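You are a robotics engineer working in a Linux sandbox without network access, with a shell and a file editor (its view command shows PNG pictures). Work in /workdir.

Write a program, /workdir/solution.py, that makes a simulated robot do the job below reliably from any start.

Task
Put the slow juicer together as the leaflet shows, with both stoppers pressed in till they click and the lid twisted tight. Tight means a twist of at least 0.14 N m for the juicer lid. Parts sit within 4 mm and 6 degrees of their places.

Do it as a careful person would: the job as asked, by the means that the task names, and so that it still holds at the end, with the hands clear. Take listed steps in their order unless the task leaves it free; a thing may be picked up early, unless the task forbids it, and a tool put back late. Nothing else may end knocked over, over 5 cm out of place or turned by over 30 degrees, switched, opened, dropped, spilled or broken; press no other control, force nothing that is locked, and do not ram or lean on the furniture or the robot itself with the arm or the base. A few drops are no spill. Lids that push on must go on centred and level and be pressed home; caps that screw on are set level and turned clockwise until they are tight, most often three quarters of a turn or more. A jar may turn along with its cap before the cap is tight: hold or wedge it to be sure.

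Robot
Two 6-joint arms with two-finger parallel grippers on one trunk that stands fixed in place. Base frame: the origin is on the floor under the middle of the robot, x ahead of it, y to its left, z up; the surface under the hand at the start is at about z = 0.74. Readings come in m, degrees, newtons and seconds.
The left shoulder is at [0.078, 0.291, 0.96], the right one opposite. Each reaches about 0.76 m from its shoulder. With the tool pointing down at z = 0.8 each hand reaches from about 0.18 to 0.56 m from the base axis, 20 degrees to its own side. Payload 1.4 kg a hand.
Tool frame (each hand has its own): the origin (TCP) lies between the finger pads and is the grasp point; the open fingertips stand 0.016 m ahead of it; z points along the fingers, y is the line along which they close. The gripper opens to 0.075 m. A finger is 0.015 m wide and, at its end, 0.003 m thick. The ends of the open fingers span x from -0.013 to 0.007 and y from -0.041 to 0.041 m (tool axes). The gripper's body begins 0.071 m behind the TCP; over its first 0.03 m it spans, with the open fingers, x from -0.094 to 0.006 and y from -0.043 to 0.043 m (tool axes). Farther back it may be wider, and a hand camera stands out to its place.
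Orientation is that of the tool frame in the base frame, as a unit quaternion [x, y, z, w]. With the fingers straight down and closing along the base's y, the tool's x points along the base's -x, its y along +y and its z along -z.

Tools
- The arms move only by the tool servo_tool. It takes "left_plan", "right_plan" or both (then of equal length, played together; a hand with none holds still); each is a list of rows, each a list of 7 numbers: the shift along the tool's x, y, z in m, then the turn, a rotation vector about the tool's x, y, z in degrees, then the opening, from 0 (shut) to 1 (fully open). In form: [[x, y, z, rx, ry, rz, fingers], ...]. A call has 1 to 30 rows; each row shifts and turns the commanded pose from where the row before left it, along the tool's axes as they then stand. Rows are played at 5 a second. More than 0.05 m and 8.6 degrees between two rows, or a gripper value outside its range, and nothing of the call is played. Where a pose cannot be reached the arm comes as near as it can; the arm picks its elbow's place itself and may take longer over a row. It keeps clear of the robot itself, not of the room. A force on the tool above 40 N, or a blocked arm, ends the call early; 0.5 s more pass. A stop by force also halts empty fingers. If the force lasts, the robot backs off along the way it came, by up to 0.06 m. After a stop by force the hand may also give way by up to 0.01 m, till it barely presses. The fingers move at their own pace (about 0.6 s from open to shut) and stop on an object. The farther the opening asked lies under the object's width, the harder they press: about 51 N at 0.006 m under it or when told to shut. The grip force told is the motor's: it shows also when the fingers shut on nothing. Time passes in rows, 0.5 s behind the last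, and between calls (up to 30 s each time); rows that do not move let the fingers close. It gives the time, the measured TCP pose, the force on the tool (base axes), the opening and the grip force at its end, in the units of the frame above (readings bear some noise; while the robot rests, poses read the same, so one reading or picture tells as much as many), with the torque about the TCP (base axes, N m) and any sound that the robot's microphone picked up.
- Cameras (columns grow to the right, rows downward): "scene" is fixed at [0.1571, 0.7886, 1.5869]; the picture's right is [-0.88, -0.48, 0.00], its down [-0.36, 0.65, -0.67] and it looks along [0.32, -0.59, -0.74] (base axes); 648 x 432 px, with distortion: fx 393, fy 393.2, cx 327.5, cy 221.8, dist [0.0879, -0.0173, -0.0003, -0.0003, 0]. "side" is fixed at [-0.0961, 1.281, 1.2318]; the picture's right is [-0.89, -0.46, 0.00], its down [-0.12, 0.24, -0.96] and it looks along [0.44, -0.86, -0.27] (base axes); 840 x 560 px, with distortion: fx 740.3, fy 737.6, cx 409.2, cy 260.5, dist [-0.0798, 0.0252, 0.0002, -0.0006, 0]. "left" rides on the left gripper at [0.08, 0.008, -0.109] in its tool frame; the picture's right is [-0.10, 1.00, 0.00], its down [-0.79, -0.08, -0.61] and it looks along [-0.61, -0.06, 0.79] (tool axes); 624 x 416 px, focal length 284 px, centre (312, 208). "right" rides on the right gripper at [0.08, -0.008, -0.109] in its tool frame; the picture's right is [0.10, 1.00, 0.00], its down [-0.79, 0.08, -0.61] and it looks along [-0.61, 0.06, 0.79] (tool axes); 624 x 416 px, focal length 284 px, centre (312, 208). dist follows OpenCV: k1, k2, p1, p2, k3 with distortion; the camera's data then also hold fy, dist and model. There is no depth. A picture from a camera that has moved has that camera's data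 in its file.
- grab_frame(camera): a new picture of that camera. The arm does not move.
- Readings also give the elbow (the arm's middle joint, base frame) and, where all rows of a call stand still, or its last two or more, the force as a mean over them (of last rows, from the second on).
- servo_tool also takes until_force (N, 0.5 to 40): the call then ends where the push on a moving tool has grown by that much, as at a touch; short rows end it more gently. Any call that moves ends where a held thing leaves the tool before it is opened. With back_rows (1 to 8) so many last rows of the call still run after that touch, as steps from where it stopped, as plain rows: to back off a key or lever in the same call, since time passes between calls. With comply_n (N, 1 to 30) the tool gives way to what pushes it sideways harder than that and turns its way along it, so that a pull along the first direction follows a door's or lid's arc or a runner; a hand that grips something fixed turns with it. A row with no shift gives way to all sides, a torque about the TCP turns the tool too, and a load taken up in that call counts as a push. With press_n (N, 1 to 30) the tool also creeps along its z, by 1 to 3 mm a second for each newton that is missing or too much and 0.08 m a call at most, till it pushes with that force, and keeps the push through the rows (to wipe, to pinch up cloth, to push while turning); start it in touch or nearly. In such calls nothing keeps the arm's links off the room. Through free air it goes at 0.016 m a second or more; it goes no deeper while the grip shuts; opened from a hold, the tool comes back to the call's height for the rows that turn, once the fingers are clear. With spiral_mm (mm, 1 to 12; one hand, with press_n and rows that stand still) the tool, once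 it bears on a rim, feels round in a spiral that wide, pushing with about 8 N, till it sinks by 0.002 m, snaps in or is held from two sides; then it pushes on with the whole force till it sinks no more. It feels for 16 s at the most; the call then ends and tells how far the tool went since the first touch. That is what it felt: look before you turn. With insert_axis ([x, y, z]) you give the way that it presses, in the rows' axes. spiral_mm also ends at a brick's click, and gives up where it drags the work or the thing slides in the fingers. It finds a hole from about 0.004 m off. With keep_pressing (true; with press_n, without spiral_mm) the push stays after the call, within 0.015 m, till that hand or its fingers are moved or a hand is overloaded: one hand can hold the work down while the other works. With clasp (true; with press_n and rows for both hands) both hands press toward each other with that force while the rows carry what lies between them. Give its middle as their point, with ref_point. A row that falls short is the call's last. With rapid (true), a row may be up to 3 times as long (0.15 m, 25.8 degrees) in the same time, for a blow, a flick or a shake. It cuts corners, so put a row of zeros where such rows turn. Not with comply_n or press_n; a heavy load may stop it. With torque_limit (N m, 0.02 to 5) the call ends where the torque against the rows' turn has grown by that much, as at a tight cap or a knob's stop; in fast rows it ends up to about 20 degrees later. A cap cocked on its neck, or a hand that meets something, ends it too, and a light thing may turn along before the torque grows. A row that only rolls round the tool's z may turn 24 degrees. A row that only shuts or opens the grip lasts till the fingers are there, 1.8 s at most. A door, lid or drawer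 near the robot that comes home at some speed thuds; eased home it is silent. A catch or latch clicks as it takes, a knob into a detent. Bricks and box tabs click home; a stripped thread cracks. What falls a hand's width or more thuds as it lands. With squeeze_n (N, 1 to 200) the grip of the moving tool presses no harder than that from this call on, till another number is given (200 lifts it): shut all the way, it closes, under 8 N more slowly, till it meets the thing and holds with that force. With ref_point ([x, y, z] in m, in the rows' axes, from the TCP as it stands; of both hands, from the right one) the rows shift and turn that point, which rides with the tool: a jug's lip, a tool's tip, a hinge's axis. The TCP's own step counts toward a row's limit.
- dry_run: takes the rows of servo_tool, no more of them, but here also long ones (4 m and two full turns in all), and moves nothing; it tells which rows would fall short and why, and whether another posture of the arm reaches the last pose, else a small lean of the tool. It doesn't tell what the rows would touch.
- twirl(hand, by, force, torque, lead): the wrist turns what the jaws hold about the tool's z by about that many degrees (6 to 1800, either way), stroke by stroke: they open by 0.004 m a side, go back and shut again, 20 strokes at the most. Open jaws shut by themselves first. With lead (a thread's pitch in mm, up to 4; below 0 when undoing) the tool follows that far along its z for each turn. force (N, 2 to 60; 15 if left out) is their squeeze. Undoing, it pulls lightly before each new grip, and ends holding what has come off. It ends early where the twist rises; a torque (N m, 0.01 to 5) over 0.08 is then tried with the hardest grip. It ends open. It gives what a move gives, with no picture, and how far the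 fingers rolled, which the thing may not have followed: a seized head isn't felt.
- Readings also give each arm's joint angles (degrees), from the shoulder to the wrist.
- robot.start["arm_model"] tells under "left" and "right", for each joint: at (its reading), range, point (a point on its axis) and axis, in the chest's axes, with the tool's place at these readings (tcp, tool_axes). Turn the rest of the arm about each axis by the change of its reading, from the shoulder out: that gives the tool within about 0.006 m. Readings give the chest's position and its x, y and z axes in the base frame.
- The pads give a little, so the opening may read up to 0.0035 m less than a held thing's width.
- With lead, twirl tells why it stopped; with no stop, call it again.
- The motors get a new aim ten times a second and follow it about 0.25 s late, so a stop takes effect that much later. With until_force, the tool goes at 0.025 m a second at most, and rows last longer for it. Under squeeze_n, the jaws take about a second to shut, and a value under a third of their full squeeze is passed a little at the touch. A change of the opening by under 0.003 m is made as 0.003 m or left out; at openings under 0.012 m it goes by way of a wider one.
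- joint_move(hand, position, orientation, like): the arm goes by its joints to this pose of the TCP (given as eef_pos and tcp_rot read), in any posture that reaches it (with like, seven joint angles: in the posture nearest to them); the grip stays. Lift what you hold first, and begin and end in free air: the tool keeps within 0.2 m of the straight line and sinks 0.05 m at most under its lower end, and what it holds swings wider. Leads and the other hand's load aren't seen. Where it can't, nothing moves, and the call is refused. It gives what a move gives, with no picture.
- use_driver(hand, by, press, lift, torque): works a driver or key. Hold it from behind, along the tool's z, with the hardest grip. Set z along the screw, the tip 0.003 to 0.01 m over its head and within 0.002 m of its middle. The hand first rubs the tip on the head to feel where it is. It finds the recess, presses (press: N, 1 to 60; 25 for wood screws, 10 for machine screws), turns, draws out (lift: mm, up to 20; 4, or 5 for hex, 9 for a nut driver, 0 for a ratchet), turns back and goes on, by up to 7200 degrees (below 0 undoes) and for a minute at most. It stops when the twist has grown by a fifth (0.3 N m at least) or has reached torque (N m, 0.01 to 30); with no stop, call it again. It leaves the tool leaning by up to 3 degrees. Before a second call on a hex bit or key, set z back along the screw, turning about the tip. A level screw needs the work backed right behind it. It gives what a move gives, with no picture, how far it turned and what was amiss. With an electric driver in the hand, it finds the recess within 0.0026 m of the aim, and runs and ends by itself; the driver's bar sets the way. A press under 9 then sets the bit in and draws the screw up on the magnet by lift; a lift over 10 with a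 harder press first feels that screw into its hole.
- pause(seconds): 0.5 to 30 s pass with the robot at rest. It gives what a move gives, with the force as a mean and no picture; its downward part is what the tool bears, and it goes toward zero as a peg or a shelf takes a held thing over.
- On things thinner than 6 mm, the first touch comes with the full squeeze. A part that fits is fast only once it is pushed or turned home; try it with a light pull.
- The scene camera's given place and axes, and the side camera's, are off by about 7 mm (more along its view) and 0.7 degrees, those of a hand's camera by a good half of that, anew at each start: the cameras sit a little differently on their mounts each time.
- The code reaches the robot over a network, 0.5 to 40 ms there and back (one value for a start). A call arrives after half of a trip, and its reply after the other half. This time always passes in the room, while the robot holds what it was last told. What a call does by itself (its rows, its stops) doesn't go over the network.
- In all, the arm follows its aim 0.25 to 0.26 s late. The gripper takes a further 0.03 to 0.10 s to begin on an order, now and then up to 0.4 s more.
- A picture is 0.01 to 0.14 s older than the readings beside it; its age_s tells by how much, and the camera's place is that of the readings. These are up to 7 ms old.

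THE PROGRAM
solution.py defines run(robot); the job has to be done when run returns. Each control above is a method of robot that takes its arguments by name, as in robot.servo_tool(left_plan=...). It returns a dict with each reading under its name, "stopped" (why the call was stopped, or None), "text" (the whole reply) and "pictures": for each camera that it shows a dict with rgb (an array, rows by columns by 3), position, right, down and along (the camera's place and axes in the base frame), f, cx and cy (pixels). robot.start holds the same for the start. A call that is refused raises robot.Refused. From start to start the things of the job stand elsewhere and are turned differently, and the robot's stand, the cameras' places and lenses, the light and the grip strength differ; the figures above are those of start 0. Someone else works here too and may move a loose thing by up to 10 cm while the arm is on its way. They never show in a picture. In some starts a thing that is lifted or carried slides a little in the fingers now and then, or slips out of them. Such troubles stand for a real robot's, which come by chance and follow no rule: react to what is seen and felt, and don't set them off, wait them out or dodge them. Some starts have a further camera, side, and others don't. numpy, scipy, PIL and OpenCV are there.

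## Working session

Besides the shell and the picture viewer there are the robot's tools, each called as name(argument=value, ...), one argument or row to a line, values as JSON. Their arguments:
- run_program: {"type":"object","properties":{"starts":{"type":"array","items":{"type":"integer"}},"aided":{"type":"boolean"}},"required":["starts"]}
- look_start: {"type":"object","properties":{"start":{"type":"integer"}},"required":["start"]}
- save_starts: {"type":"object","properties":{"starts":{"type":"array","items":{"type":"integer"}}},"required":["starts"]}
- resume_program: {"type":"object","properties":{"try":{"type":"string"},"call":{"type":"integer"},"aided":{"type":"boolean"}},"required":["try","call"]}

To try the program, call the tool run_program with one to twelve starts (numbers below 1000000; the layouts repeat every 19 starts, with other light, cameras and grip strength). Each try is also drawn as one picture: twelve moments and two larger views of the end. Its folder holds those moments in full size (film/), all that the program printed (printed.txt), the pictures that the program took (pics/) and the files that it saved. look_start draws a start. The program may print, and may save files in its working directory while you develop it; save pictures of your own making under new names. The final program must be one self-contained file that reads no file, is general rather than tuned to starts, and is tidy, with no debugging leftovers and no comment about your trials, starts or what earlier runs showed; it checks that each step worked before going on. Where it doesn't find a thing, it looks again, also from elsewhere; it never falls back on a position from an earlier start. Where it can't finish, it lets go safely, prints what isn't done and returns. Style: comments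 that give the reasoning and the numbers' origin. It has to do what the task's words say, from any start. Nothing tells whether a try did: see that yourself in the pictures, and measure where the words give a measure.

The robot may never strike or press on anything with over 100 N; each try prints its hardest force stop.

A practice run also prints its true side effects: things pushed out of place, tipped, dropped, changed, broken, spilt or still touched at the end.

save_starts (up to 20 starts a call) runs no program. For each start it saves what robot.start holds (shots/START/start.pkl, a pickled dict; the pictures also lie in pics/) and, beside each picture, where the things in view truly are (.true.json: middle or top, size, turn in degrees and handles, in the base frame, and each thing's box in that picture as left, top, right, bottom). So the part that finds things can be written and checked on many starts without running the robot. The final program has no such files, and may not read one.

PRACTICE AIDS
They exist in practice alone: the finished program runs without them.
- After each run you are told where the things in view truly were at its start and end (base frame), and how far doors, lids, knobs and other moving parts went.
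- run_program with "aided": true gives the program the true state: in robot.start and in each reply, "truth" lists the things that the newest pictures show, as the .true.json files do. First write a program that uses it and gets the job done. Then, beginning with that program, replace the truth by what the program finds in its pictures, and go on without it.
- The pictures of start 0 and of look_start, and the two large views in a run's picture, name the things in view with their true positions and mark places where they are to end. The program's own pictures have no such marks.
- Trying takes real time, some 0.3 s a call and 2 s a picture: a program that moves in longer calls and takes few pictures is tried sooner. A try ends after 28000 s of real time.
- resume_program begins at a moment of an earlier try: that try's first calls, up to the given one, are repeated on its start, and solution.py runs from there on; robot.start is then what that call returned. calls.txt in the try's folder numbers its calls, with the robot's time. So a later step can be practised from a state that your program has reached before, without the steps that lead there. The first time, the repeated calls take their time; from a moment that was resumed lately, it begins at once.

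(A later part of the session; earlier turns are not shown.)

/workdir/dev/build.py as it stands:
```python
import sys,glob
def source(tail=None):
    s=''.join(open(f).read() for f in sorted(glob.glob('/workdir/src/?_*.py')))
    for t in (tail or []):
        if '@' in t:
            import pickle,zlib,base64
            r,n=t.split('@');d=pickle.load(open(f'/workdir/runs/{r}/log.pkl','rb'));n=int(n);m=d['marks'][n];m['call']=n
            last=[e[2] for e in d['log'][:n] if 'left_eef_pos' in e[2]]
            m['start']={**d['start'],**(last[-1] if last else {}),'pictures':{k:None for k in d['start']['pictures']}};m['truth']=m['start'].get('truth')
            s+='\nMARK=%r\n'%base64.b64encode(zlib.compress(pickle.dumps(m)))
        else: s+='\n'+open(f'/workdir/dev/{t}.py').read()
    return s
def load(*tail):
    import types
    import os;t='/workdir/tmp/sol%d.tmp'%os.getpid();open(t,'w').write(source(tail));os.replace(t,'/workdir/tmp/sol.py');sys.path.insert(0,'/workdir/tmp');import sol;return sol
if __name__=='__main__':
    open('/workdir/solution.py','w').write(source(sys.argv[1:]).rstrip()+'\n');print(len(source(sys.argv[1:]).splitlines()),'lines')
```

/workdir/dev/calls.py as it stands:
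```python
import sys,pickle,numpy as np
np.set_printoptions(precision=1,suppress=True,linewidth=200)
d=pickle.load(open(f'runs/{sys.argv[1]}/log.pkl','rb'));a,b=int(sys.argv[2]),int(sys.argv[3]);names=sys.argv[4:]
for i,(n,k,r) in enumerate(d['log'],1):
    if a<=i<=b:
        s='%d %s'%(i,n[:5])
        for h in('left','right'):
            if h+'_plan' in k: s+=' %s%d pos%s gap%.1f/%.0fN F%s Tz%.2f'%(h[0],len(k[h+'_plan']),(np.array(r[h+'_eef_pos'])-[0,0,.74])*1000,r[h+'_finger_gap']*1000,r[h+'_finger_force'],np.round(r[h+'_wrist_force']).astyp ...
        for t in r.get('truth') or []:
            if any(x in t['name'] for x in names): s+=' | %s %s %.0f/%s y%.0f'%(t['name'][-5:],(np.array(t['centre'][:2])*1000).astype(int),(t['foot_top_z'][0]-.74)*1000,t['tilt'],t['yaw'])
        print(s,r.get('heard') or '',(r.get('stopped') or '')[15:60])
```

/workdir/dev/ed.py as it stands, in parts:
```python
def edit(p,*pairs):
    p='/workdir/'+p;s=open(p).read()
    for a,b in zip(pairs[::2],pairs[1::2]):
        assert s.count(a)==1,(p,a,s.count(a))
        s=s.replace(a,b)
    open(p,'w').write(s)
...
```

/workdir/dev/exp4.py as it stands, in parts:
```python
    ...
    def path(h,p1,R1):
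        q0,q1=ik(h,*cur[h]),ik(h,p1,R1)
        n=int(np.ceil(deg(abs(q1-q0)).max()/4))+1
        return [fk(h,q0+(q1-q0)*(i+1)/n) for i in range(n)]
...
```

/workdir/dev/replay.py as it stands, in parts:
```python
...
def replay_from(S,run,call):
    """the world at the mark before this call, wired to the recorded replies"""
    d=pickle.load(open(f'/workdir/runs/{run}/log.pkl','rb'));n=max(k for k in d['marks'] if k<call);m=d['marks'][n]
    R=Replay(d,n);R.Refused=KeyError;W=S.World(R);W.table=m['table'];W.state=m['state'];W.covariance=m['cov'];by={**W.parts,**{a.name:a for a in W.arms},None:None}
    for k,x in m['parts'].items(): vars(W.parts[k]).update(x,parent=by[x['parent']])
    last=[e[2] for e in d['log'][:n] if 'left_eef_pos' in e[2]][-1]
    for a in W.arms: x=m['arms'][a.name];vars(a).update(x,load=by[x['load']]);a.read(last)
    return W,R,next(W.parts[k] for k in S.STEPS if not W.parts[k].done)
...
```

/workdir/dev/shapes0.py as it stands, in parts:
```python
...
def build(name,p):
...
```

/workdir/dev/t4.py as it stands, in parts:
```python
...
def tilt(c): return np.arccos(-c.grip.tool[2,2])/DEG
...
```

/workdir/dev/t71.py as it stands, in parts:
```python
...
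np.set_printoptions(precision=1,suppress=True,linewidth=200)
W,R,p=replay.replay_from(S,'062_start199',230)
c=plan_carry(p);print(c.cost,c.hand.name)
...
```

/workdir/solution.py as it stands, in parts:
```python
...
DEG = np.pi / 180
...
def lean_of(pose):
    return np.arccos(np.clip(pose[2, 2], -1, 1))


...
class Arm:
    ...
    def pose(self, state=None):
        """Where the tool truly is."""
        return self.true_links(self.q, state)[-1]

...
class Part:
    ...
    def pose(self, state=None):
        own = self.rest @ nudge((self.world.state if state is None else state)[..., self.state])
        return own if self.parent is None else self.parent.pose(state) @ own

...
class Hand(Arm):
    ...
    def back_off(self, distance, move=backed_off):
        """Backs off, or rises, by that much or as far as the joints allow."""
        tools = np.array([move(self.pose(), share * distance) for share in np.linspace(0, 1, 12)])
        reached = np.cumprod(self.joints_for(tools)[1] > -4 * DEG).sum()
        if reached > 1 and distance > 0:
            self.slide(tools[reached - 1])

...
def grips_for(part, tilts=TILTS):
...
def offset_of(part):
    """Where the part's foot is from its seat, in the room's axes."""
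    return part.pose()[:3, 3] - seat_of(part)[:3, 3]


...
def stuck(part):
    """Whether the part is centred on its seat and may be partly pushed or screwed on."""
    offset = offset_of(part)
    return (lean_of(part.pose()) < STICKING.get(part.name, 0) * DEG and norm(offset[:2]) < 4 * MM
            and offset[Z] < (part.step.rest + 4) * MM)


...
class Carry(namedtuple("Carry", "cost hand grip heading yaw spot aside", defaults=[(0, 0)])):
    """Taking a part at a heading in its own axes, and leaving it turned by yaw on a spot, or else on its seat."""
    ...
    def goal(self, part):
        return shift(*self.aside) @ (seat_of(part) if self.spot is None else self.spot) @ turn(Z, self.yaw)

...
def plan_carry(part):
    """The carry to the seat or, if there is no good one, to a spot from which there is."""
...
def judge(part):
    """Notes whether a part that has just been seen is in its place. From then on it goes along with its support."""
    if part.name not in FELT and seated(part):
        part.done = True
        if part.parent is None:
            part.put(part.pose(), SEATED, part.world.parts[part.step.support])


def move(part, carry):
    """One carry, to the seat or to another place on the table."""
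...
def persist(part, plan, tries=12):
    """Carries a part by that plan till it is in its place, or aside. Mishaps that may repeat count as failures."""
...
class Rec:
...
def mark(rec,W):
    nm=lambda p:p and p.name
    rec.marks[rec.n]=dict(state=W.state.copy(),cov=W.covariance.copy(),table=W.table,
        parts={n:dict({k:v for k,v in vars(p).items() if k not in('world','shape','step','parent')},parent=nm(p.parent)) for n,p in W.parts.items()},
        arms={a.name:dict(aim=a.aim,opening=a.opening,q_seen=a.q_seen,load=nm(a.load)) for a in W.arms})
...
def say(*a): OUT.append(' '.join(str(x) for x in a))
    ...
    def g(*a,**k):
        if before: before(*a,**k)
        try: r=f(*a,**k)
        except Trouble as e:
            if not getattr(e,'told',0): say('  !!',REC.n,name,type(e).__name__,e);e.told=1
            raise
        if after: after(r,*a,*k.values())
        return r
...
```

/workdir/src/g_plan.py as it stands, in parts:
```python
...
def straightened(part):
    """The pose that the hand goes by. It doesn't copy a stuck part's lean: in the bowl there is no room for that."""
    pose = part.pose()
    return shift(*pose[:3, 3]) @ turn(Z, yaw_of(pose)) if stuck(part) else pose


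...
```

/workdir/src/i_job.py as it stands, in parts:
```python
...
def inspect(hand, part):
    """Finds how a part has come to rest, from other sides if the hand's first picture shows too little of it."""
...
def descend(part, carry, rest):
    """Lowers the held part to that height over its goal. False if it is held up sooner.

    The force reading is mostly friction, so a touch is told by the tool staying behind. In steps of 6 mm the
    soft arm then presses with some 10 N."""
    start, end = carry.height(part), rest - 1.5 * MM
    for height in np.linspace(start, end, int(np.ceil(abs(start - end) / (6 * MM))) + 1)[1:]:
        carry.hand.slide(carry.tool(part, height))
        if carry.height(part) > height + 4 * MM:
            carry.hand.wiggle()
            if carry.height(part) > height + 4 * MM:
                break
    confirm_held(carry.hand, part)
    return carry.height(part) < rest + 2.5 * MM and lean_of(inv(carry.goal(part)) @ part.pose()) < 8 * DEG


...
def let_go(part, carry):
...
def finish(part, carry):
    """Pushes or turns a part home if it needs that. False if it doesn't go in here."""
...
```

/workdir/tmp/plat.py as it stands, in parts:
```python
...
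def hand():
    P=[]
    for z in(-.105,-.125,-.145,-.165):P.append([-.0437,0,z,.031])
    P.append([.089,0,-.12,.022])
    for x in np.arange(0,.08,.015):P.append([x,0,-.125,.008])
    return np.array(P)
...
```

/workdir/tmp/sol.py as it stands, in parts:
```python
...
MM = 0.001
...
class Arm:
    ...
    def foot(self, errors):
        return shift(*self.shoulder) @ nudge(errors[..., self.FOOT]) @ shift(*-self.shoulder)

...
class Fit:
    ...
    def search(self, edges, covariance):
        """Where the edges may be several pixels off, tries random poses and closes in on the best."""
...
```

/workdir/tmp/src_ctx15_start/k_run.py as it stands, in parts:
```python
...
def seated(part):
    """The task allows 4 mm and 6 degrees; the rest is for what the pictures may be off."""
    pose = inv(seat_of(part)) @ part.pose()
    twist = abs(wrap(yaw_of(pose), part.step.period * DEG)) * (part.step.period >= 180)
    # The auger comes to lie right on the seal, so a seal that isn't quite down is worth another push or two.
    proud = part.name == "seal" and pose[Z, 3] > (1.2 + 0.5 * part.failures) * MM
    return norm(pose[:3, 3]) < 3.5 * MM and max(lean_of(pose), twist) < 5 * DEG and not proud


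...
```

```bash
cd /workdir && grep -n "" runs/063_start199/trace.txt | sed -n 1,22p; grep -n -A32 "== .* pulp stopper" runs/063_start199/trace.txt | head -50
```

```text
1:== 226 seal right tilt30 cost4.9 
2:    look 229 q0.77 n60 j-1 L1  at[ 395. -343.   -0.] err[-3 -1 -1] foot0 tilt0 gap42.5
3:    look 233 q0.75 n66 j-1 L1  at[ 395. -343.   -0.] err[-3 -1 -1] foot0 tilt0 gap42.5
4:    look 236 q0.69 n65 j-1 L1  at[ 395. -343.   -0.] err[-3 -1 -1] foot0 tilt0 gap42.5
5:    held 240 q0.63 n40 j-1 L1  at[ 395. -343.   39.] err[-3 -1 -1] foot38 tilt0 gap25.1
6:    held 242 q0.66 n44 j-1 L1  off[-0.6 -2.1 68.8] lean0 err[ 2  2 -1] foot198 tilt0 gap25.1
7:    held 247 q0.69 n45 j-1 L1  off[-0.3  0.8 34.6] lean0 err[ 0  1 -1] foot163 tilt1 gap25.1
8:    held 251 q0.62 n45 j-1 L1  off[ 0.4  0.8 24.1] lean1 err[ 0  0 -1] foot152 tilt4 gap26.9
9:  descend 251 True aside [0. 0.] F [2. 2. 3.]
10:  finished 259 True  off[ -6.6  -3.5 -11. ] lean3 err[ -6  -3 -12] foot129 tilt0 F [ 1.  2. 22.] T [0.1 0.6 0. ]
11:    seen 263 q0.54 n52 j-1 L1  off[-0.2 -0.  -0.3] lean1 err[ 0  0 -1] foot129 tilt0
12:  moved 263 seal True
13:== 263 cage left tilt45 cost2.8 
14:    look 266 q0.61 n422 j-1 L1  at[425. 240.   0.] err[ 1  2 -1] foot0 tilt0 yaw est-11 true-11 gap21.8
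15:    look 271 q0.58 n532 j-1 L1  at[425. 241.   0.] err[ 1  2 -1] foot0 tilt0 yaw est-11 true-11 gap21.8
16:    look 274 q0.53 n629 j-1 L1  at[425. 241.   0.] err[ 1  2 -1] foot0 tilt0 yaw est-11 true-11 gap21.8
17:    held 278 q0.55 n654 j-1 L1  at[423. 240.  38.] err[ 1  1 -1] foot37 tilt2 yaw est-12 true-12 gap4.3
18:    held 280 q0.59 n418 j-1 L1  off[-1.1 -0.9 70.8] lean0 err[ 0  1 -1] foot200 tilt0 yaw est-1 true-1 gap4.3
19:    held 285 q0.59 n421 j-1 L1  off[-0.3  0.3 62.1] lean0 err[ 0  0 -1] foot190 tilt0 yaw est-0 true0 gap4.3
20:    held 297 q0.44 n475 j-1 L1  off[ 0.7 -1.  -0. ] lean0 err[-1  0 -1] foot129 tilt0 yaw est-0 true0 gap4.3
21:  descend 297 True aside [0. 0.] F [ 2. -2.  3.]
22:    seen 301 q0.59 n342 j-1 L1  off[ 0.3 -1.2  0.1] lean0 err[-1  0 -1] foot129 tilt0 yaw est-0 true0
49:== 368 pulp stopper right tilt25 cost4.5 via [380. -60.]
50-    look 370 q0.78 n58 j-1 L1  at[ 447. -410.   -0.] err[-2 -1 -1] foot0 tilt0 gap41.2
51-    look 374 q0.68 n60 j-1 L1  at[ 447. -410.   -0.] err[-2 -1 -1] foot0 tilt0 gap41.2
52-    look 377 q0.60 n42 j-1 L1  at[ 447. -410.   -0.] err[-2 -1 -1] foot0 tilt0 gap41.2
53-    held 381 q0.56 n29 j-1 L1  at[ 446. -410.   38.] err[-3 -1 -2] foot38 tilt0 gap21.7
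54-    held 383 q0.61 n30 j-1 L1  at[383. -59.  37.] err[-1  1 -1] foot36 tilt0 gap21.7
55-    held 388 q0.55 n30 j-1 L1  at[380. -60.   9.] err[-2  0 -1] foot9 tilt1 gap21.7
56-    held 392 q0.43 n30 j-1 L1  at[380. -60.  -0.] err[-2  1 -1] foot0 tilt0 gap21.7
57-  descend 392 True aside [0. 0.] F [-3. -3.  6.]
58-    seen 396 q0.73 n55 j-1 L1  at[380. -61.   0.] err[-1  1 -1] foot0 tilt0
59-  moved 396 pulp stopper False
60:== 396 pulp stopper left tilt45 cost1.4 
61-    look 399 q0.63 n60 j-1 L1  at[380. -60.  -0.] err[-1  1 -1] foot0 tilt0 gap41.5
62-    look 403 q0.58 n63 j-1 L1  at[380. -60.  -0.] err[-1  1 -1] foot0 tilt0 gap41.5
63-    look 406 q0.43 n62 j-1 L1  at[380. -60.  -0.] err[-1  1 -1] foot0 tilt0 gap41.5
64-    held 410 q0.49 n43 j-1 L1  at[380. -59.  37.] err[-1  1 -1] foot37 tilt0 gap22.1
65-    held 412 q0.48 n35 j-1 L1  off[ 1.7 -0.3 23.9] lean1 err[ 1 -1 -1] foot170 tilt1 gap22.1
66-    held 417 q0.45 n36 j-1 L1  off[-0.8 -0.4 12.9] lean0 err[ 1  0 -1] foot159 tilt1 gap22.1
67-    held 421 q0.34 n28 j-1 L1  off[ 0.6 -1.4  4.2] lean0 err[ 0 -1 -1] foot150 tilt2 gap23.0
68-  descend 421 True aside [0. 0.] F [-4.  1.  2.]
69-   [424]  {'heard': 'snap'}
70-  finished 424 True  off[-4.1 -4.7 -2.9] lean1 err[-3 -3 -3] foot146 tilt1 F [ 3.  6. 13.] T [ 0.4  2.1 -0.5]
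71-  moved 427 pulp stopper True
72-== 427 juice stopper right tilt35 cost1.3 
73-    look 430 q0.74 n56 j-1 L1  at[ 532. -259.   -0.] err[-2 -1 -1] foot0 tilt0 gap41.6
74-    look 434 q0.64 n63 j-1 L1  at[ 532. -259.   -0.] err[-2 -1 -1] foot0 tilt0 gap41.6
75-    look 437 q0.50 n62 j-1 L1  at[ 532. -259.   -0.] err[-2 -1 -1] foot0 tilt0 gap41.6
76-    held 441 q0.50 n38 j-1 L1  at[ 530. -260.   37.] err[-2 -1 -1] foot37 tilt0 gap21.8
77-    held 443 q0.53 n37 j-1 L1  off[ 2.9 -1.1 23.9] lean0 err[-1  1 -2] foot170 tilt1 gap22.6
78-    held 448 q0.50 n39 j-1 L1  off[-0.4  0.8 14.3] lean0 err[-1  0 -1] foot160 tilt1 gap22.7
79-    held 452 q0.45 n29 j-1 L1  off[0.3 1.3 3.9] lean0 err[-1  1 -2] foot150 tilt1 gap22.7
80-  descend 452 True aside [0. 0.] F [ 2. -1.  4.]
81-   [455]  {'heard': 'snap'}
82-  finished 455 True  off[-2.1  4.8 -2.7] lean0 err[-3  2 -3] foot146 tilt0 F [ 0. -5. 10.] T [0.  2.1 0.3]
83-  moved 458 juice stopper True
84-== 458 lid right tilt55 cost3.8 
85-    look 460 q0.40 n226 j-1 L1  at[ 650. -273.   -0.] err[-1 -1 -1] foot0 tilt0 gap60.8
86-    look 464 q0.38 n325 j-1 L1  at[ 650. -273.   -0.] err[-1 -1 -1] foot0 tilt0 gap60.8
87-    look 467 q0.38 n411 j-1 L1  at[ 650. -273.   -0.] err[-1 -1 -1] foot0 tilt0 gap60.8
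88-    held 472 q0.49 n398 j-1 L1  at[ 646. -275.   33.] err[-1 -3 -1] foot31 tilt1 gap41.9
89-    held 474 q0.54 n406 j-1 L1  off[-3.8 -2.1 63.6] lean1 err[-1  0 -1] foot237 tilt1 gap41.9
90-    held 479 q0.51 n367 j-1 L1  off[-2.5 -1.6 27.1] lean1 err[ 0 -1 -1] foot201 tilt1 gap41.9
91-    held 485 q0.53 n213 j-1 L1  off[0.4 0.3 3.9] lean0 err[-1  0 -1] foot179 tilt0 gap41.9
92-  descend 485 True aside [0. 0.] F [-2. -1.  1.]
```

```bash
cd /workdir && cat > dev/t72.py <<'E'
import sys;sys.path.insert(0,'dev')
import build,replay,numpy as np,pickle
S=build.load('rec');globals().update({k:v for k,v in vars(S).items() if not k.startswith('__')})
W,R,p=replay.replay_from(S,'062_start199',230);R.marks=R.d['marks']
c=plan_carry(p)
d0=S.descend
def d(*a):
    r=d0(*a);mark(R,W);print(R.n,r);return r
S.descend=d
move(p,c);mark(R,W);print(R.n,offset_of(p)*1000,lean_of(p.pose())/DEG,stuck(p),p.failures)
pickle.dump(R.d,open('runs/062_start199/log.pkl','wb'))
print(c.heading,c.yaw,[i for i,g in enumerate(S.grips_for(type('P',(),dict(step=p.step,failures=0,pose=lambda s:np.eye(4),shape=p.shape))())) if np.allclose(g.tool,c.grip.tool)])
E
OMP_NUM_THREADS=1 timeout 500 python3 dev/t72.py && python3 dev/build.py aid rec trace 062_start199@271 && cat >> solution.py <<'E'
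def resumed(W):
    persist(W.parts['seal'],plan_carry)
E
```

```text
251 False
260 True
271 [ 2.41091259  1.49039234 13.60659108] 7.62331065043204 True 1
6.1086523819801535 2.443460952792061 [36]
2449 lines
```

resume_program(
  try="062_start199",
  call=271,
  aided=true,
)

```text
start 199: the program ran to its end; ended at 392 s after 23 calls; force stops 0; side effects: none; picture: runs/064_start199/film.png
truly, at the start (base frame, m): juicer base middle [0.57, -0.01, 0.818], turned -90.0 degrees; juice cup middle [0.56, -0.396, 0.783], turned -105.0 degrees; pulp cup middle [0.751, 0.002, 0.783], turned 51.0 degrees; cup sieve middle [0.416, 0.004, 0.752], turned 71.0 degrees; juicer bowl middle [0.739, 0.33, 0.769], turned 42.0 degrees; shaft seal middle [0.402, -0.34, 0.744], turned -1.0 degrees; wiper cage middle [0.429, 0.241, 0.773], turned -107.0 degrees; juicing screen middle [0.451, 0.371, 0.779], turned -80.0 degrees; auger middle [0.418, -0.12, 0.784], turned 9.0 degrees; hopper middle [0.414, -0.235, 0.762], turned -35.0 degrees; pusher middle [0.369, -0.404, 0.788], turned 49.0 degrees; spout stopper middle [0.454, -0.407, 0.75], turned 59.0 degrees; spout stopper middle [0.539, -0.256, 0.75], turned -150.0 degrees; juicer lid middle [0.656, -0.27, 0.792], turned -6.0 degrees
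truly, at the end (base frame, m): juicer base middle [0.555, -0.021, 0.818], turned -96.0 degrees; juice cup middle [0.546, -0.118, 0.795], turned -41.0 degrees; pulp cup middle [0.564, 0.077, 0.795], turned 55.0 degrees; cup sieve middle [0.547, -0.117, 0.836], turned 74.0 degrees; juicer bowl middle [0.555, -0.022, 0.894], turned -95.0 degrees; shaft seal middle [0.555, -0.021, 0.874], turned 35.0 degrees; wiper cage middle [0.429, 0.241, 0.773], turned -107.0 degrees; juicing screen middle [0.451, 0.371, 0.779], turned -80.0 degrees; auger middle [0.418, -0.12, 0.784], turned 9.0 degrees; hopper middle [0.414, -0.235, 0.762], turned -35.0 degrees; pusher middle [0.369, -0.404, 0.788], turned 49.0 degrees; spout stopper middle [0.454, -0.407, 0.75], turned 59.0 degrees; spout stopper middle [0.539, -0.256, 0.75], turned -150.0 degrees; juicer lid middle [0.656, -0.27, 0.792], turned -6.0 degrees; juicer leaflet middle [0.844, -0.295, 0.873], turned -91.0 degrees
sea
OFF sieve[-2.3  2.1 -0. ] t0 y0; seal[0. 0. 1.] t5 y0; cage[-247.4 -152.7 -129. ] t0 y-11 | calls 294 real 44 cpu 3
```

```bash
cd /workdir && cat runs/064_start199/trace.txt
```

```text
== 271 seal right tilt32 cost6.0 
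    look 273 q0.74 n49 j-1 L1  off[ 1.4  1.1 13.8] lean8 err[ 1  1 -3] foot142 tilt10 gap34.1
    look 277 q0.64 n56 j-1 L1  off[ 0.8  0.7 14.2] lean8 err[ 0  1 -3] foot142 tilt10 gap34.1
    look 280 q0.40 n50 j-1 L1  off[ 0.7  0.6 14.4] lean9 err[ 0  1 -2] foot142 tilt10 gap34.1
  finished 290 True  off[ -5.  -4. -11.] lean2 err[ -5  -4 -13] foot129 tilt6 F [-2. -0. 22.] T [ 1.7 -0.4 -0.1]
    seen 294 q0.57 n52 j-1 L1  off[0.1 0.1 0.7] lean3 err[ 0  0 -1] foot129 tilt5
  moved 294 seal True
```

```bash
cd /workdir && python3 - <<'E'
import sys;sys.path.insert(0,'dev')
from ed import edit
edit('src/i_job.py',
'''lean_of(inv(carry.goal(part)) @ part.pose()) < 8 * DEG''',
'''lean_of(inv(carry.goal(part)) @ straightened(part)) < 8 * DEG''')
E
python3 dev/build.py aid rec trace 062_start199@251 && cat >> solution.py <<'E'
def resumed(W):
    p=W.parts['seal'];hand=W.arms[1];hand.trim=np.zeros(3)
    carry=Carry(0,hand,grips_for(p)[36],6.1086523819801535,2.443460952792061,None)
    say('stuck',stuck(p),finish(p,carry))
    let_go(p,carry);hand.back_off(.05);inspect(hand,p);judge(p);p.failures+=not p.done
    for n in 'seal','cage','screen','auger':
        if not W.parts[n].done: persist(W.parts[n],plan_carry)
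E
```

```text
2449 lines
```

resume_program(
  try="062_start199",
  call=251,
  aided=true,
)

```text
start 199: the program ran to its end; ended at 490 s after 124 calls; force stops 0; side effects: none; picture: runs/065_start199/film.png
truly, at the start (base frame, m): juicer base middle [0.57, -0.01, 0.818], turned -90.0 degrees; juice cup middle [0.56, -0.396, 0.783], turned -105.0 degrees; pulp cup middle [0.751, 0.002, 0.783], turned 51.0 degrees; cup sieve middle [0.416, 0.004, 0.752], turned 71.0 degrees; juicer bowl middle [0.739, 0.33, 0.769], turned 42.0 degrees; shaft seal middle [0.402, -0.34, 0.744], turned -1.0 degrees; wiper cage middle [0.429, 0.241, 0.773], turned -107.0 degrees; juicing screen middle [0.451, 0.371, 0.779], turned -80.0 degrees; auger middle [0.418, -0.12, 0.784], turned 9.0 degrees; hopper middle [0.414, -0.235, 0.762], turned -35.0 degrees; pusher middle [0.369, -0.404, 0.788], turned 49.0 degrees; spout stopper middle [0.454, -0.407, 0.75], turned 59.0 degrees; spout stopper middle [0.539, -0.256, 0.75], turned -150.0 degrees; juicer lid middle [0.656, -0.27, 0.792], turned -6.0 degrees
truly, at the end (base frame, m): juicer base middle [0.555, -0.021, 0.818], turned -96.0 degrees; juice cup middle [0.546, -0.118, 0.795], turned -41.0 degrees; pulp cup middle [0.564, 0.077, 0.795], turned 55.0 degrees; cup sieve middle [0.547, -0.117, 0.836], turned 74.0 degrees; juicer bowl middle [0.556, -0.021, 0.894], turned -96.0 degrees; wiper cage middle [0.557, -0.021, 0.902], turned -96.0 degrees; juicing screen middle [0.556, -0.022, 0.908], turned -127.0 degrees; auger middle [0.555, -0.021, 0.921], turned -29.0 degrees; hopper middle [0.414, -0.235, 0.762], turned -35.0 degrees; pusher middle [0.369, -0.404, 0.788], turned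 49.0 degrees; spout stopper middle [0.454, -0.407, 0.75], turned 59.0 degrees; spout stopper middle [0.539, -0.256, 0.75], turned -150.0 degrees; juicer lid middle [0.656, -0.27, 0.792], turned -6.0 degrees
cag scr aug
OFF sieve[-2.3  2.1 -0. ] t0 y0; lid[ 237.1  126.5 -175.3] t0 y0; hopper[ 227.6 -117.9 -265. ] t0 y0 | calls 375 real 201 cpu 19
```

```bash
cd /workdir && head -14 runs/065_start199/trace.txt; tail -5 runs/065_start199/trace.txt; python3 dev/calls.py 065_start199 252 266 seal; python3 dev/calls.py 065_start199 267 500 seal | grep seal | tail -2
```

```text
  finished 259 True  off[ -7.   -2.6 -12.2] lean2 err[ -7  -2 -13] foot129 tilt0 F [ 2.  1. 23.] T [0.3 0.3 0.3]
stuck True True
    seen 263 q0.53 n53 j-1 L1  off[-0.7  0.5 -0.6] lean1 err[-1  1 -1] foot129 tilt0
== 263 cage left tilt45 cost2.8 
    look 266 q0.60 n428 j-1 L1  at[425. 241.   0.] err[ 1  2 -1] foot0 tilt0 yaw est-11 true-11 gap21.8
    look 271 q0.57 n525 j-1 L1  at[425. 241.   0.] err[ 1  2 -1] foot0 tilt0 yaw est-11 true-11 gap21.8
    look 274 q0.52 n635 j-1 L1  at[425. 241.   0.] err[ 1  2 -1] foot0 tilt0 yaw est-11 true-11 gap21.8
    held 278 q0.54 n659 j-1 L1  at[423. 241.  39.] err[ 1  2 -1] foot38 tilt1 yaw est-13 true-13 gap4.3
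    held 280 q0.57 n417 j-1 L1  off[ 0.6 -0.2 71.4] lean0 err[-1  0  0] foot200 tilt0 yaw est-1 true-1 gap4.3
    held 285 q0.59 n423 j-1 L1  off[-0.5  0.4 61.7] lean0 err[-1  0  0] foot190 tilt0 yaw est-0 true0 gap4.3
    held 297 q0.46 n488 j-1 L1  off[ 1.2 -1.  -0.2] lean0 err[ 0  1 -1] foot129 tilt0 yaw est-0 true0 gap4.3
  descend 297 True aside [0. 0.] F [ 2. -1.  4.]
    seen 301 q0.59 n353 j-1 L1  off[ 0.6 -0.9 -0. ] lean0 err[-1  0 -1] foot129 tilt0 yaw est-0 true0
  moved 301 cage True
    held 370 q0.00 n0 j-1 L7  off[-0.4 -1.5 -0.4] lean1 err[-1 -1 -1] foot136 tilt1 gap17.2
  descend 370 True aside [0 0] F [-0.  3.  1.]
  finished 371 True  off[-1.8 -1.4 -3.1] lean1 err[-2 -1 -4] foot136 tilt1 F [-1. -0.  5.] T [ 0.4 -1.2 -0.2]
    seen 375 q0.74 n34 j-1 L1  off[-0.2 -0.2 -0.7] lean0 err[ 0  0 -1] foot137 tilt0
  moved 375 auger True
252 servo r1 pos[552.7 -14.5 182.4] gap26.5/30N F[-2 -2 -1] Tz0.02 |  seal [557 -20] 147/16 y41  
253 servo r8 pos[550.5 -15.  175.5] gap26.5/30N F[-5 -2  6] Tz-0.03 |  seal [556 -21] 143/16 y41  
254 servo r6 pos[550.4 -15.8 165.7] gap26.5/30N F[1 0 8] Tz0.03 |  seal [555 -21] 133/17 y41  
255 servo r6 pos[550.1 -16.1 158.7] gap26.5/29N F[ 2  2 14] Tz0.02 |  seal [556 -21] 128/14 y40  
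256 servo r6 pos[548.7 -16.5 156.4] gap26.4/30N F[ 0  0 19] Tz-0.05 |  seal [556 -21] 128/14 y40  
257 servo r6 pos[547.3 -17.7 153.1] gap26.4/30N F[-1 -1 22] Tz0.00 |  seal [556 -21] 128/13 y40  
258 servo r6 pos[545.  -17.6 148.3] gap26.1/27N F[ 1 -1 22] Tz0.06 |  seal [555 -21] 129/0 y38  
259 servo r1 pos[544.9 -17.8 148. ] gap26.5/12N F[ 2  1 23] Tz0.03 |  seal [555 -21] 129/0 y38  
260 servo r5 pos[549.1 -14.3 156.7] gap26.5/13N F[4 1 8] Tz0.05 |  seal [555 -21] 129/0 y38  
261 servo r1 pos[549.4 -14.3 156.2] gap34.5/0N F[-3 -2  5] Tz0.01 |  seal [555 -21] 129/0 y38  
262 servo r5 pos[539.1 -20.5 202.8] gap34.5/0N F[-2 -1 -2] Tz0.02 |  seal [555 -21] 129/0 y38  
263 grab_ |  seal [555 -21] 129/0 y38  
264 servo r24 pos[ 226.1 -509.1  283.4] gap34.5/0N F[ 1 -1  1] Tz-0.01 |  seal [555 -21] 129/0 y38  
265 servo l11 pos[416.9 295.9 118. ] gap21.8/0N F[-1  0  0] Tz0.00 |  seal [555 -21] 129/0 y38  
266 grab_ |  seal [555 -21] 129/0 y38  
336 grab_ |  seal [555 -21] 129/0 y38  
337 grab_ |  seal [555 -21] 129/0 y38  
```

```bash
cd /workdir && python3 dev/calls.py 064_start199 281 294 seal; python3 dev/build.py aid rec trace 062_start199@271 && cat >> solution.py <<'E'
def resumed(W):
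    for n in 'seal','cage','screen','auger':
        if not W.parts[n].done: persist(W.parts[n],plan_carry)
E
```

```text
281 servo r3 pos[550.  -15.7 172.9] gap34.1/0N F[5 2 0] Tz0.01 |  seal [556 -21] 142/10 y35  
282 servo r1 pos[550.2 -15.  173.1] gap26.4/6N F[-2 -1 -1] Tz0.02 |  seal [556 -21] 142/10 y35  
283 servo r1 pos[550.4 -15.1 173.2] gap25.7/29N F[2 1 2] Tz0.02 |  seal [556 -21] 142/11 y35  
284 servo r8 pos[549.6 -15.  167.2] gap25.7/29N F[-4 -2  8] Tz0.02 |  seal [555 -21] 139/11 y35  
285 servo r6 pos[549.7 -15.4 157.8] gap25.7/29N F[-1  0  9] Tz-0.01 |  seal [556 -21] 130/11 y35  
286 servo r5 pos[549.  -16.6 155.8] gap25.7/28N F[ 0  0 14] Tz-0.02 |  seal [556 -21] 129/10 y35  
287 servo r6 pos[547.9 -16.9 153.7] gap25.7/28N F[-1 -1 17] Tz-0.02 |  seal [556 -21] 129/10 y35  
288 servo r6 pos[546.1 -17.8 150.4] gap25.7/29N F[ 1  0 21] Tz-0.04 |  seal [556 -21] 129/9 y35  
289 servo r6 pos[545.5 -18.7 148.2] gap25.7/29N F[ 1  0 23] Tz-0.02 |  seal [555 -21] 129/6 y35  
290 servo r1 pos[545.3 -18.8 147.2] gap26.3/12N F[-2  0 22] Tz-0.01 |  seal [555 -21] 129/6 y35  
291 servo r6 pos[550.3 -16.3 156.7] gap26.3/12N F[2 0 8] Tz-0.04 |  seal [555 -21] 129/5 y35  
292 servo r1 pos[550.5 -15.1 156.3] gap34.2/0N F[-3 -2  6] Tz0.01 |  seal [555 -21] 129/5 y35  
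293 servo r5 pos[539.1 -23.1 201.6] gap34.2/0N F[-4 -2 -2] Tz0.03 |  seal [555 -21] 129/5 y35  
294 grab_ |  seal [555 -21] 129/5 y35  
2449 lines
```

resume_program(
  try="062_start199",
  call=271,
  aided=true,
)

```text
start 199: the program ran to its end; ended at 513 s after 128 calls; force stops 0; side effects: none; picture: runs/066_start199/film.png
truly, at the start (base frame, m): juicer base middle [0.57, -0.01, 0.818], turned -90.0 degrees; juice cup middle [0.56, -0.396, 0.783], turned -105.0 degrees; pulp cup middle [0.751, 0.002, 0.783], turned 51.0 degrees; cup sieve middle [0.416, 0.004, 0.752], turned 71.0 degrees; juicer bowl middle [0.739, 0.33, 0.769], turned 42.0 degrees; shaft seal middle [0.402, -0.34, 0.744], turned -1.0 degrees; wiper cage middle [0.429, 0.241, 0.773], turned -107.0 degrees; juicing screen middle [0.451, 0.371, 0.779], turned -80.0 degrees; auger middle [0.418, -0.12, 0.784], turned 9.0 degrees; hopper middle [0.414, -0.235, 0.762], turned -35.0 degrees; pusher middle [0.369, -0.404, 0.788], turned 49.0 degrees; spout stopper middle [0.454, -0.407, 0.75], turned 59.0 degrees; spout stopper middle [0.539, -0.256, 0.75], turned -150.0 degrees; juicer lid middle [0.656, -0.27, 0.792], turned -6.0 degrees
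truly, at the end (base frame, m): juicer base middle [0.555, -0.021, 0.818], turned -96.0 degrees; juice cup middle [0.546, -0.118, 0.795], turned -41.0 degrees; pulp cup middle [0.564, 0.077, 0.795], turned 55.0 degrees; cup sieve middle [0.547, -0.117, 0.836], turned 74.0 degrees; juicer bowl middle [0.555, -0.022, 0.894], turned -96.0 degrees; wiper cage middle [0.554, -0.023, 0.902], turned -96.0 degrees; juicing screen middle [0.556, -0.023, 0.908], turned -128.0 degrees; auger middle [0.557, -0.021, 0.922], turned 22.0 degrees; hopper middle [0.414, -0.235, 0.762], turned -35.0 degrees; pusher middle [0.369, -0.404, 0.788], turned 49.0 degrees; spout stopper middle [0.454, -0.407, 0.75], turned 59.0 degrees; spout stopper middle [0.539, -0.256, 0.75], turned -150.0 degrees; juicer lid middle [0.656, -0.27, 0.792], turned -6.0 degrees; juicer leaflet middle [0.844, -0.295, 0.873], turned -91.0 degrees
sea cag scr aug
OFF sieve[-2.3  2.1 -0. ] t0 y0; seal[0. 0. 1.] t5 y0; lid[ 237.1  126.5 -175.3] t0 y0 | calls 399 real 182 cpu 19
```

```bash
cd /workdir && head -14 runs/066_start199/trace.txt; tail -5 runs/066_start199/trace.txt
```

```text
== 271 seal right tilt32 cost6.0 
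    look 273 q0.74 n49 j-1 L1  off[ 1.5  1.1 13.8] lean8 err[ 1  1 -3] foot142 tilt10 gap34.1
    look 277 q0.65 n56 j-1 L1  off[ 0.8  0.7 14.3] lean9 err[ 0  1 -2] foot142 tilt10 gap34.1
    look 280 q0.34 n47 j-1 L1  off[ 0.8  0.7 14.4] lean8 err[ 0  1 -2] foot142 tilt10 gap34.1
  finished 290 True  off[ -4.6  -3.9 -10.3] lean2 err[ -4  -4 -12] foot129 tilt6 F [-1. -0. 22.] T [ 0.3 -0.7  0.3]
    seen 294 q0.57 n50 j-1 L1  off[ 0.3 -0.2  0.6] lean3 err[ 1  0 -1] foot129 tilt5
  moved 294 seal True
== 294 cage left tilt45 cost2.8 
    look 297 q0.60 n420 j-1 L1  at[425. 240.   0.] err[ 1  2 -1] foot0 tilt0 yaw est-11 true-11 gap21.8
    look 302 q0.58 n534 j-1 L1  at[425. 241.   0.] err[ 1  2 -1] foot0 tilt0 yaw est-11 true-11 gap21.8
    look 305 q0.54 n625 j-1 L1  at[425. 241.   0.] err[ 1  2 -1] foot0 tilt0 yaw est-11 true-11 gap21.8
    held 309 q0.55 n660 j-1 L1  at[421. 240.  39.] err[ 1  2 -2] foot38 tilt1 yaw est-14 true-14 gap4.3
    held 311 q0.58 n422 j-1 L1  off[-0.4  0.2 71.4] lean0 err[ 0  0 -1] foot200 tilt0 yaw est-1 true-1 gap4.3
    held 316 q0.59 n429 j-1 L1  off[-1.3  1.2 60. ] lean0 err[-1  0  0] foot188 tilt1 yaw est-0 true0 gap4.3
    held 394 q0.00 n0 j-1 L7  off[0.8 0.5 1.3] lean0 err[ 0  1 -1] foot138 tilt1 gap17.2
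  descend 394 True aside [0 0] F [-0.  0.  2.]
  finished 395 True  off[-0.9 -0.1 -2.5] lean1 err[-1  0 -4] foot137 tilt2 F [-2. -1.  4.] T [ 1.2 -1.4  0.4]
    seen 399 q0.74 n34 j-1 L1  off[ 0.5 -0.5  0.3] lean1 err[ 0 -1 -1] foot137 tilt2
  moved 399 auger True
```

```bash
cd /workdir && for f in runs/0[456]*/trace.txt; do grep -B1 "moved [0-9]* seal" $f | grep "seen.*off" | sed "s|^|$(dirname $f | cut -d/ -f2) |"; done | python3 -c "
import sys,re,collections
R=[]
for l in sys.stdin:
    m=re.search(r'off\[(.*?)\] lean(\d+).*?(?:foot(\d+) tilt(\d+))?$',l.strip())
    z=float(m[1].split()[-1]);R.append((z,int(m[2]),m[3],m[4],l.split()[0]))
print(len(R));print(collections.Counter((r[1],r[3]) for r in R))
import numpy as np;print(np.percentile([r[0] for r in R],[0,10,50,90,97,100]))
print([r for r in R if r[0]>.5 or r[1]>2 or (r[3] and int(r[3])>2)])
"
```

```text
55
Counter({(1, '0'): 33, (2, '0'): 12, (1, '1'): 4, (3, '5'): 2, (2, '180'): 1, (1, '3'): 1, (2, '1'): 1, (8, '10'): 1})
[-0.7   -0.5   -0.2    0.2    1.118 13.6  ]
[(-0.1, 2, '129', '180', '040_start122'), (1.8, 1, '131', '3', '041_start145'), (13.6, 8, '142', '10', '062_start199'), (0.7, 3, '129', '5', '064_start199'), (0.6, 3, '129', '5', '066_start199')]
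```

```bash
cd /workdir && python3 - <<'E'
import sys;sys.path.insert(0,'dev')
from ed import edit
edit('src/k_run.py',
'''    # The auger comes to lie right on the seal, so a seal that isn't quite down is worth another push or two.
    proud = part.name == "seal" and pose[Z, 3] > (1.2 + 0.5 * part.failures) * MM
''',
'''    # The auger comes to lie right on the seal, so a seal with an edge that isn't quite down is worth another push.
    edge = pose[Z, 3] + part.shape.radius * lean_of(pose)
    proud = part.name == "seal" and edge > (1.2 + 0.3 * part.failures) * MM
''')
E
python3 dev/build.py aid rec trace; cat src/h_look.py src/j_base.py
```

```text
2448 lines

# ---------------------------------------------------------------------------
# Looking round.
# ---------------------------------------------------------------------------

# Poses of the left hand (x, y, z, heading, tilt) from which its camera sees its half of the table from several
# sides; the right hand's are their mirror images. All are at the start's height, well over the parts.
SURVEY = [(0.22, 0.18, 1.01, 10, 10), (0.28, 0.12, 1.0, 50, -5), (0.25, 0.34, 1.01, 30, 5),
          (0.3, 0.36, 1.0, -65, 0), (0.24, 0.47, 1.01, -30, 20), (0.4, 0.4, 1.01, -30, 25),
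          (0.46, 0.25, 1.03, 10, 25), (0.46, 0.1, 1.05, -20, 28)]
# Bold things are sought first: they calibrate the arms, and what they explain can't mislead the later searches.
SEARCH_ORDER = ["base", "hopper", "screen", "pulp cup", "pusher", "auger", "sieve", "lid", "pulp stopper",
                "juice stopper", "seal", "cage", "bowl", "leaflet", "juice cup"]
SURE = 0.42  # fit quality: the right part gives 0.45 to 0.7, a similar one in its place up to 0.4


def go_to(hand, *pose):
    goal = hand.posture(*pose)
    if hand.length(hand.q, goal) > 0.03:
        hand.travel(goal)


def room_views(world):
    return [world.view(name) for name in world.room_cameras]


def look_round(part, pose, distance, count):
    """Yields pictures from different sides of where the part may be, taken with an empty hand from about that far."""
    world, target, options = part.world, apply(pose, part.shape.ball()[0]), []
    grids = np.meshgrid(HEADINGS, np.arange(-10, 51, 10) * DEG, distance * np.array([1, 1.3, 1.7]))
    heading, tilt, far = (grid.ravel() for grid in grids)
    tools = tool_at(*target, heading, tilt) @ shift(0.33 * far - 0.044, 0, -far)  # between fingertips and picture's rim
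    for hand in world.arms:
        (q, room), eyes = hand.joints_for(tools), (tools @ hand.mount)[:, :3, 3]
        costs = far / distance + abs(tilt - 10 * DEG) + 0.5 * hand.length(hand.q, q)
        costs += 2 * world.hidden(apply(pose, (0, 0, part.shape.height)), eyes, part)
        usable = np.flatnonzero(room > 3 * DEG)
        for i in usable[hand.clearance(q[usable], hand.opening, later=True) > 0.025] if len(usable) else ():
            options.append([costs[i], hand, q[i], unit(eyes[i] - target)])
    for _ in range(count if options else 0):
        _, hand, q, side = min(options, key=lambda option: option[0])
        for option in options:
            option[0] += 3 * np.exp(-norm(option[3] - side) / 0.3) + 0.3 * (option[1] is not hand)
        try:
            go_to(hand.other, *PARKED)
            hand.travel(q)
        except Trouble:
            continue
        yield world.view(hand.name)


def tour(world):
    """Pictures of the whole table from all cameras."""
    for hand in world.arms:
        hand.opening = 4 * MM  # nearly shut, the fingers hide least
        go_to(hand, *PARKED)
    views = room_views(world)
    for hand in world.arms:
        for pose in SURVEY:
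            with suppress(Trouble):
                go_to(hand, *pose)
                views.append(world.view(hand.name))
        go_to(hand, *PARKED)
    return views


def studied(world, views):
    for view in views:
        world.study(view)
        yield view


def tell_way_up(cage, views):
    """The cage fits nearly as well upside down, as its rings differ by 5 mm only. So both ways are tried alike."""
    views = views + list(studied(cage.world, look_round(cage, cage.pose(), 0.17, 2)))
    flipped = cage.pose() @ shift(z=cage.shape.height) @ turn(X, np.pi)
    find(cage, views, [(0, cage.pose()), (0, flipped)], 0)


def seek(part, views, area, fallen=False, guesses=()):
    """Looks again for a part that isn't known: closer at the likeliest places, each time content with less.

    Shadows and the table's edges can outvote it, so in one round many more places are tried."""
    world, views = part.world, list(views)
    for needed, count in (SURE, 5), (0.37, 40), (0.32, 5):
        for _, pose in likely_poses(part, views, area, fallen)[:1 if needed == SURE else 2]:
            views += studied(world, look_round(part, pose, 0.17, 2))
        if find(part, views, likely_poses(part, views, area, fallen, count) + list(guesses), needed):
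            if fallen and part.name == "cage":
                tell_way_up(part, views)
            return
        if area is not WHOLE_TABLE:
            area = WHOLE_TABLE
            views += studied(world, tour(world))
    raise Trouble(f"the {part.name} is nowhere to be seen")


def survey(world):
    for hand in world.arms:
        world.fit_fingers(world.view(hand.name, world.robot.start["pictures"][hand.name]))
    views, parts = tour(world), [world.parts[name] for name in SEARCH_ORDER]
    for part in parts:
        if not find(part, views, likely_poses(part, views, WHOLE_TABLE), SURE) and part is world.base:
            seek(part, views, WHOLE_TABLE)
    for part in parts:
        if part.step and not part.known and not find(part, views, likely_poses(part, views, WHOLE_TABLE), SURE):
            seek(part, views, WHOLE_TABLE)
    world.table = footprint(np.vstack([apply(part.pose(), part.shape.skin) for part in parts if part.step]))


def around(part):
    return part.pose()[:2, 3] + [[-0.16], [0.16]]  # a part is moved by 10 cm at the most, and few roll farther


def spotted(part):
    """Tries to find a part that may have been moved without moving an arm, as it may be right by a hand."""
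    world, missed, part.known = part.world, part.missed, False
    views = room_views(world) + [world.view(hand.name) for hand in world.arms]
    found = find(part, views, likely_poses(part, views, around(part)) + [(0.5, part.pose())], SURE)
    part.known, part.missed = True, 0 if found else missed
    return found


def relocate(part):
    """Looks all round for a part that has been moved or dropped. Both hands have to be empty."""
    world, last, part.known = part.world, part.pose(), False
    for hand in world.arms:
        with suppress(Trouble):
            hand.back_off(TABLE + 0.15 - hand.pose()[Z, 3])
    # It may have stayed where it was, or have fallen or sunk onto its seat.
    over_seat, guesses = part.step and norm(offset_of(part)[:2]) < 0.03, [(0.5, last)]
    if part.step:
        guesses += [(0.5, seat_of(part))] + [(0.5, raised(last, -offset_of(part)[Z]))] * bool(over_seat)
    views = list(studied(world, look_round(part, last if over_seat else shift(*last[:2, 3], TABLE), 0.22, 4)))
    seek(part, views + room_views(world), around(part), part.step is not None, guesses)


def moved_parts(world):
    """Finds anew what the room cameras miss on the table. Returns the parts that have gone elsewhere."""
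    for view in room_views(world):
        world.study(view)
    moved = []
    for part in world.known_parts():
        if part.missed and part.parent is None:
            before, empty_handed = part.pose(), not any(hand.load for hand in world.arms)
            if not spotted(part) and part.missed > 2 and empty_handed and not part.hard_to_see:
                relocate(part)
                part.hard_to_see = norm((part.pose() - before)[:3, 3]) < 0.01
                raise Trouble(f"the {part.name} had to be looked for")
            moved += [part] * bool(norm((part.pose() - before)[:3, 3]) > 0.01)
    return moved


def check_table(hand):
    """Someone may move a loose thing while an arm is on its way. If it is the base or near the hand, plans are off."""
    for part in moved_parts(hand.world):
        if part is hand.world.base or norm((part.pose() - hand.pose())[:2, 3]) < 0.15 + part.shape.radius:
            raise Trouble(f"the {part.name} has been moved")

# ---------------------------------------------------------------------------
# Drawing the base nearer, where it stands so that the arms can't reach all its seats.
# ---------------------------------------------------------------------------

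RING = 98.6 * MM  # from the base's middle to that of either cup's ring
# How far the pulp cup's seat, the shaft and the juice cup's seat may be from a shoulder, and how much less if the
# motor is in between. Beyond that the arms' geometry leaves hardly a grip that suits both table and seat.
REACH, LESS_BEHIND = np.array([0.622, 0.572, 0.622]), 0.045
Draw = namedtuple("Draw", "cost side way moves in_way")  # way and moves are in the base's present axes


def overreach(world, poses):
    """By how much the worst seat is too far off, for these poses of the base."""
    seats = apply(poses, [(-RING, 0, 0), (0, 0, 0), (RING, 0, 0)])[..., :2]
    reaches = np.array([seats - hand.true_links(hand.q)[0][:2, 3] for hand in world.arms])
    behind = np.maximum(np.sum(unit(reaches) * unit(seats - seats[..., 1:2, :]), -1), 0)
    return (norm(reaches, axis=-1) + LESS_BEHIND * behind ** 2 - REACH).min(0).max(-1)


def dragged(side, way):
    """The base's moves, a centimetre apart, as one of its rings is drawn that way.

    Friction makes it follow like a trailer whose axle lies 115 mm beyond its middle."""
    moves = [np.eye(4)]
    for _ in range(18):
        ring, axle = apply(moves[-1], [(side * RING, 0, 0), (-side * 115 * MM, 0, 0)])
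        swing = np.cross(ring - axle, 0.01 * way)[Z] / norm(ring - axle) ** 2
        moves.append(shift(*ring + 0.01 * way) @ turn(Z, swing) @ shift(*-ring) @ moves[-1])
    return np.array(moves)


def plan_draw(world):
    """The shortest pull that brings all seats 15 mm within reach, and the parts that have to make way for it."""
    base, options = world.base, []
    others = [part for part in world.known_parts() if part is not base]
    skins = [apply(inv(base.pose()) @ part.pose(), part.shape.skin) for part in others]
    points, starts = np.vstack(skins), np.cumsum([0] + [len(skin) for skin in skins[:-1]])
    for side in -1, 1:
        ring = apply(base.pose(), (side * RING, 0, 0))[:2]
        awkward = max(min(norm(ring - hand.shoulder[:2]) for hand in world.arms) - 0.5, 0)
        for angle in np.arange(-100, 101, 10) * DEG:  # pushed rather than pulled, it would jack-knife
            way = side * turn(Z, angle)[:3, X]
            moves = dragged(side, way)
            gaps = np.array([np.minimum.reduceat(base.shape.distance(apply(inv(m), points)), starts) for m in moves])
            met = np.minimum.accumulate(gaps) < np.minimum(0.02, gaps[0] - 2 * MM)
            for k in range(1, len(moves)):
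                in_way = [others[i] for i in np.flatnonzero(met[k])]
                if abs(yaw_of(moves[k])) > 20 * DEG or any(part.step is None for part in in_way):
                    break
                # The arm bends under the pull, so the base stays a centimetre behind the hand.
                left = max(overreach(world, base.pose() @ moves[k - 1]) + 0.015, 0)
                cost = 5 * left + awkward + 0.01 * k + 0.05 * len(in_way)
                options.append(Draw(cost, side, way, moves[:k + 1], in_way))
    return cheapest(options)


def plan_pinch(base, draw):
    """The grip on the ring's wall that has room all the way, best with the fingers closing along the pull."""
    grips, ring, options = grips_for(base), shift(draw.side * RING), []
    tools = ring @ turn(Z, HEADINGS) @ np.array([grip.tool for grip in grips])[:, None]
    for hand in base.world.arms:
        costs = np.array([[grip.cost] for grip in grips]) + 2 * (1 - abs(tools[..., :3, Y] @ draw.way))
        for k in 0, len(draw.moves) // 2, -1:
            # The fingertips all but touch the tray, so their room is judged a centimetre higher.
            pose = raised(base.pose() @ draw.moves[k] @ ring, 0.01)
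            costs += stance_costs(hand, base if k else None, pose, grips, 0, 8 * MM, any_yaw=True)
        g, h = np.unravel_index(costs.argmin(), costs.shape)
        options.append(Carry(costs[g, h], hand, grips[g]._replace(tool=tools[g, h]), 0, 0, None))
    return cheapest(options)


def pull(base, draw):
    """Slides the base along the table. The force grows till it follows; that takes about 18 N."""
    carry = plan_pinch(base, draw)
    hand, force, reached = carry.hand, 11, 0
    approach(base, carry, 8 * MM)
    hand.slide(carry.grasp(base), push=(0, 0, -3))  # down onto the tray, as the ring is only 6 mm high
    shut_on(base, carry, 60)
    poses, way = base.pose() @ draw.moves, base.pose()[:3, :3] @ draw.way
    tools = poses @ inv(poses[0]) @ hand.pose()
    with suppress(Trouble):
        while reached < len(tools) - 1 and force < 40 and hand.gap > 1.2 * MM:
            hand.slide(tools[reached + 1], pace=6 * MM, push=force * way - [0, 0, 1])
            nearest = norm(tools[:, :3, 3] - hand.pose()[:3, 3], axis=1).argmin()
            force, reached = force + 3 * (nearest <= reached), max(nearest, reached)
    hand.relax()
    nearest = norm(tools[:, :3, 3] - hand.pose()[:3, 3], axis=1).argmin()
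    base.put(poses[max(nearest - 1, 0)], spread(7, 0.15, 0.15, 4), play=STANDING)
    hand.fingers(opening_for(carry.grip, 8 * MM))
    hand.back_off(50 * MM)
    confirm(hand, base)
    for view in look_round(base, base.pose(), 0.2, 3):
        base.world.study(view)


def bring_within_reach(world):
    base = world.base
    for _ in range(4):
        if overreach(world, base.pose()) < 0:
            return
        try:
            draw = plan_draw(world)
            world.reserved = [footprint(apply(base.pose() @ draw.moves, base.shape.skin).reshape(-1, 3))]
            for part in draw.in_way:
                persist(part, plan_aside)
            pull(base, draw)
        except Lost:
            if not spotted(base):
                relocate(base)
        except Trouble:
            base.failures += 1
        world.reserved = []
```

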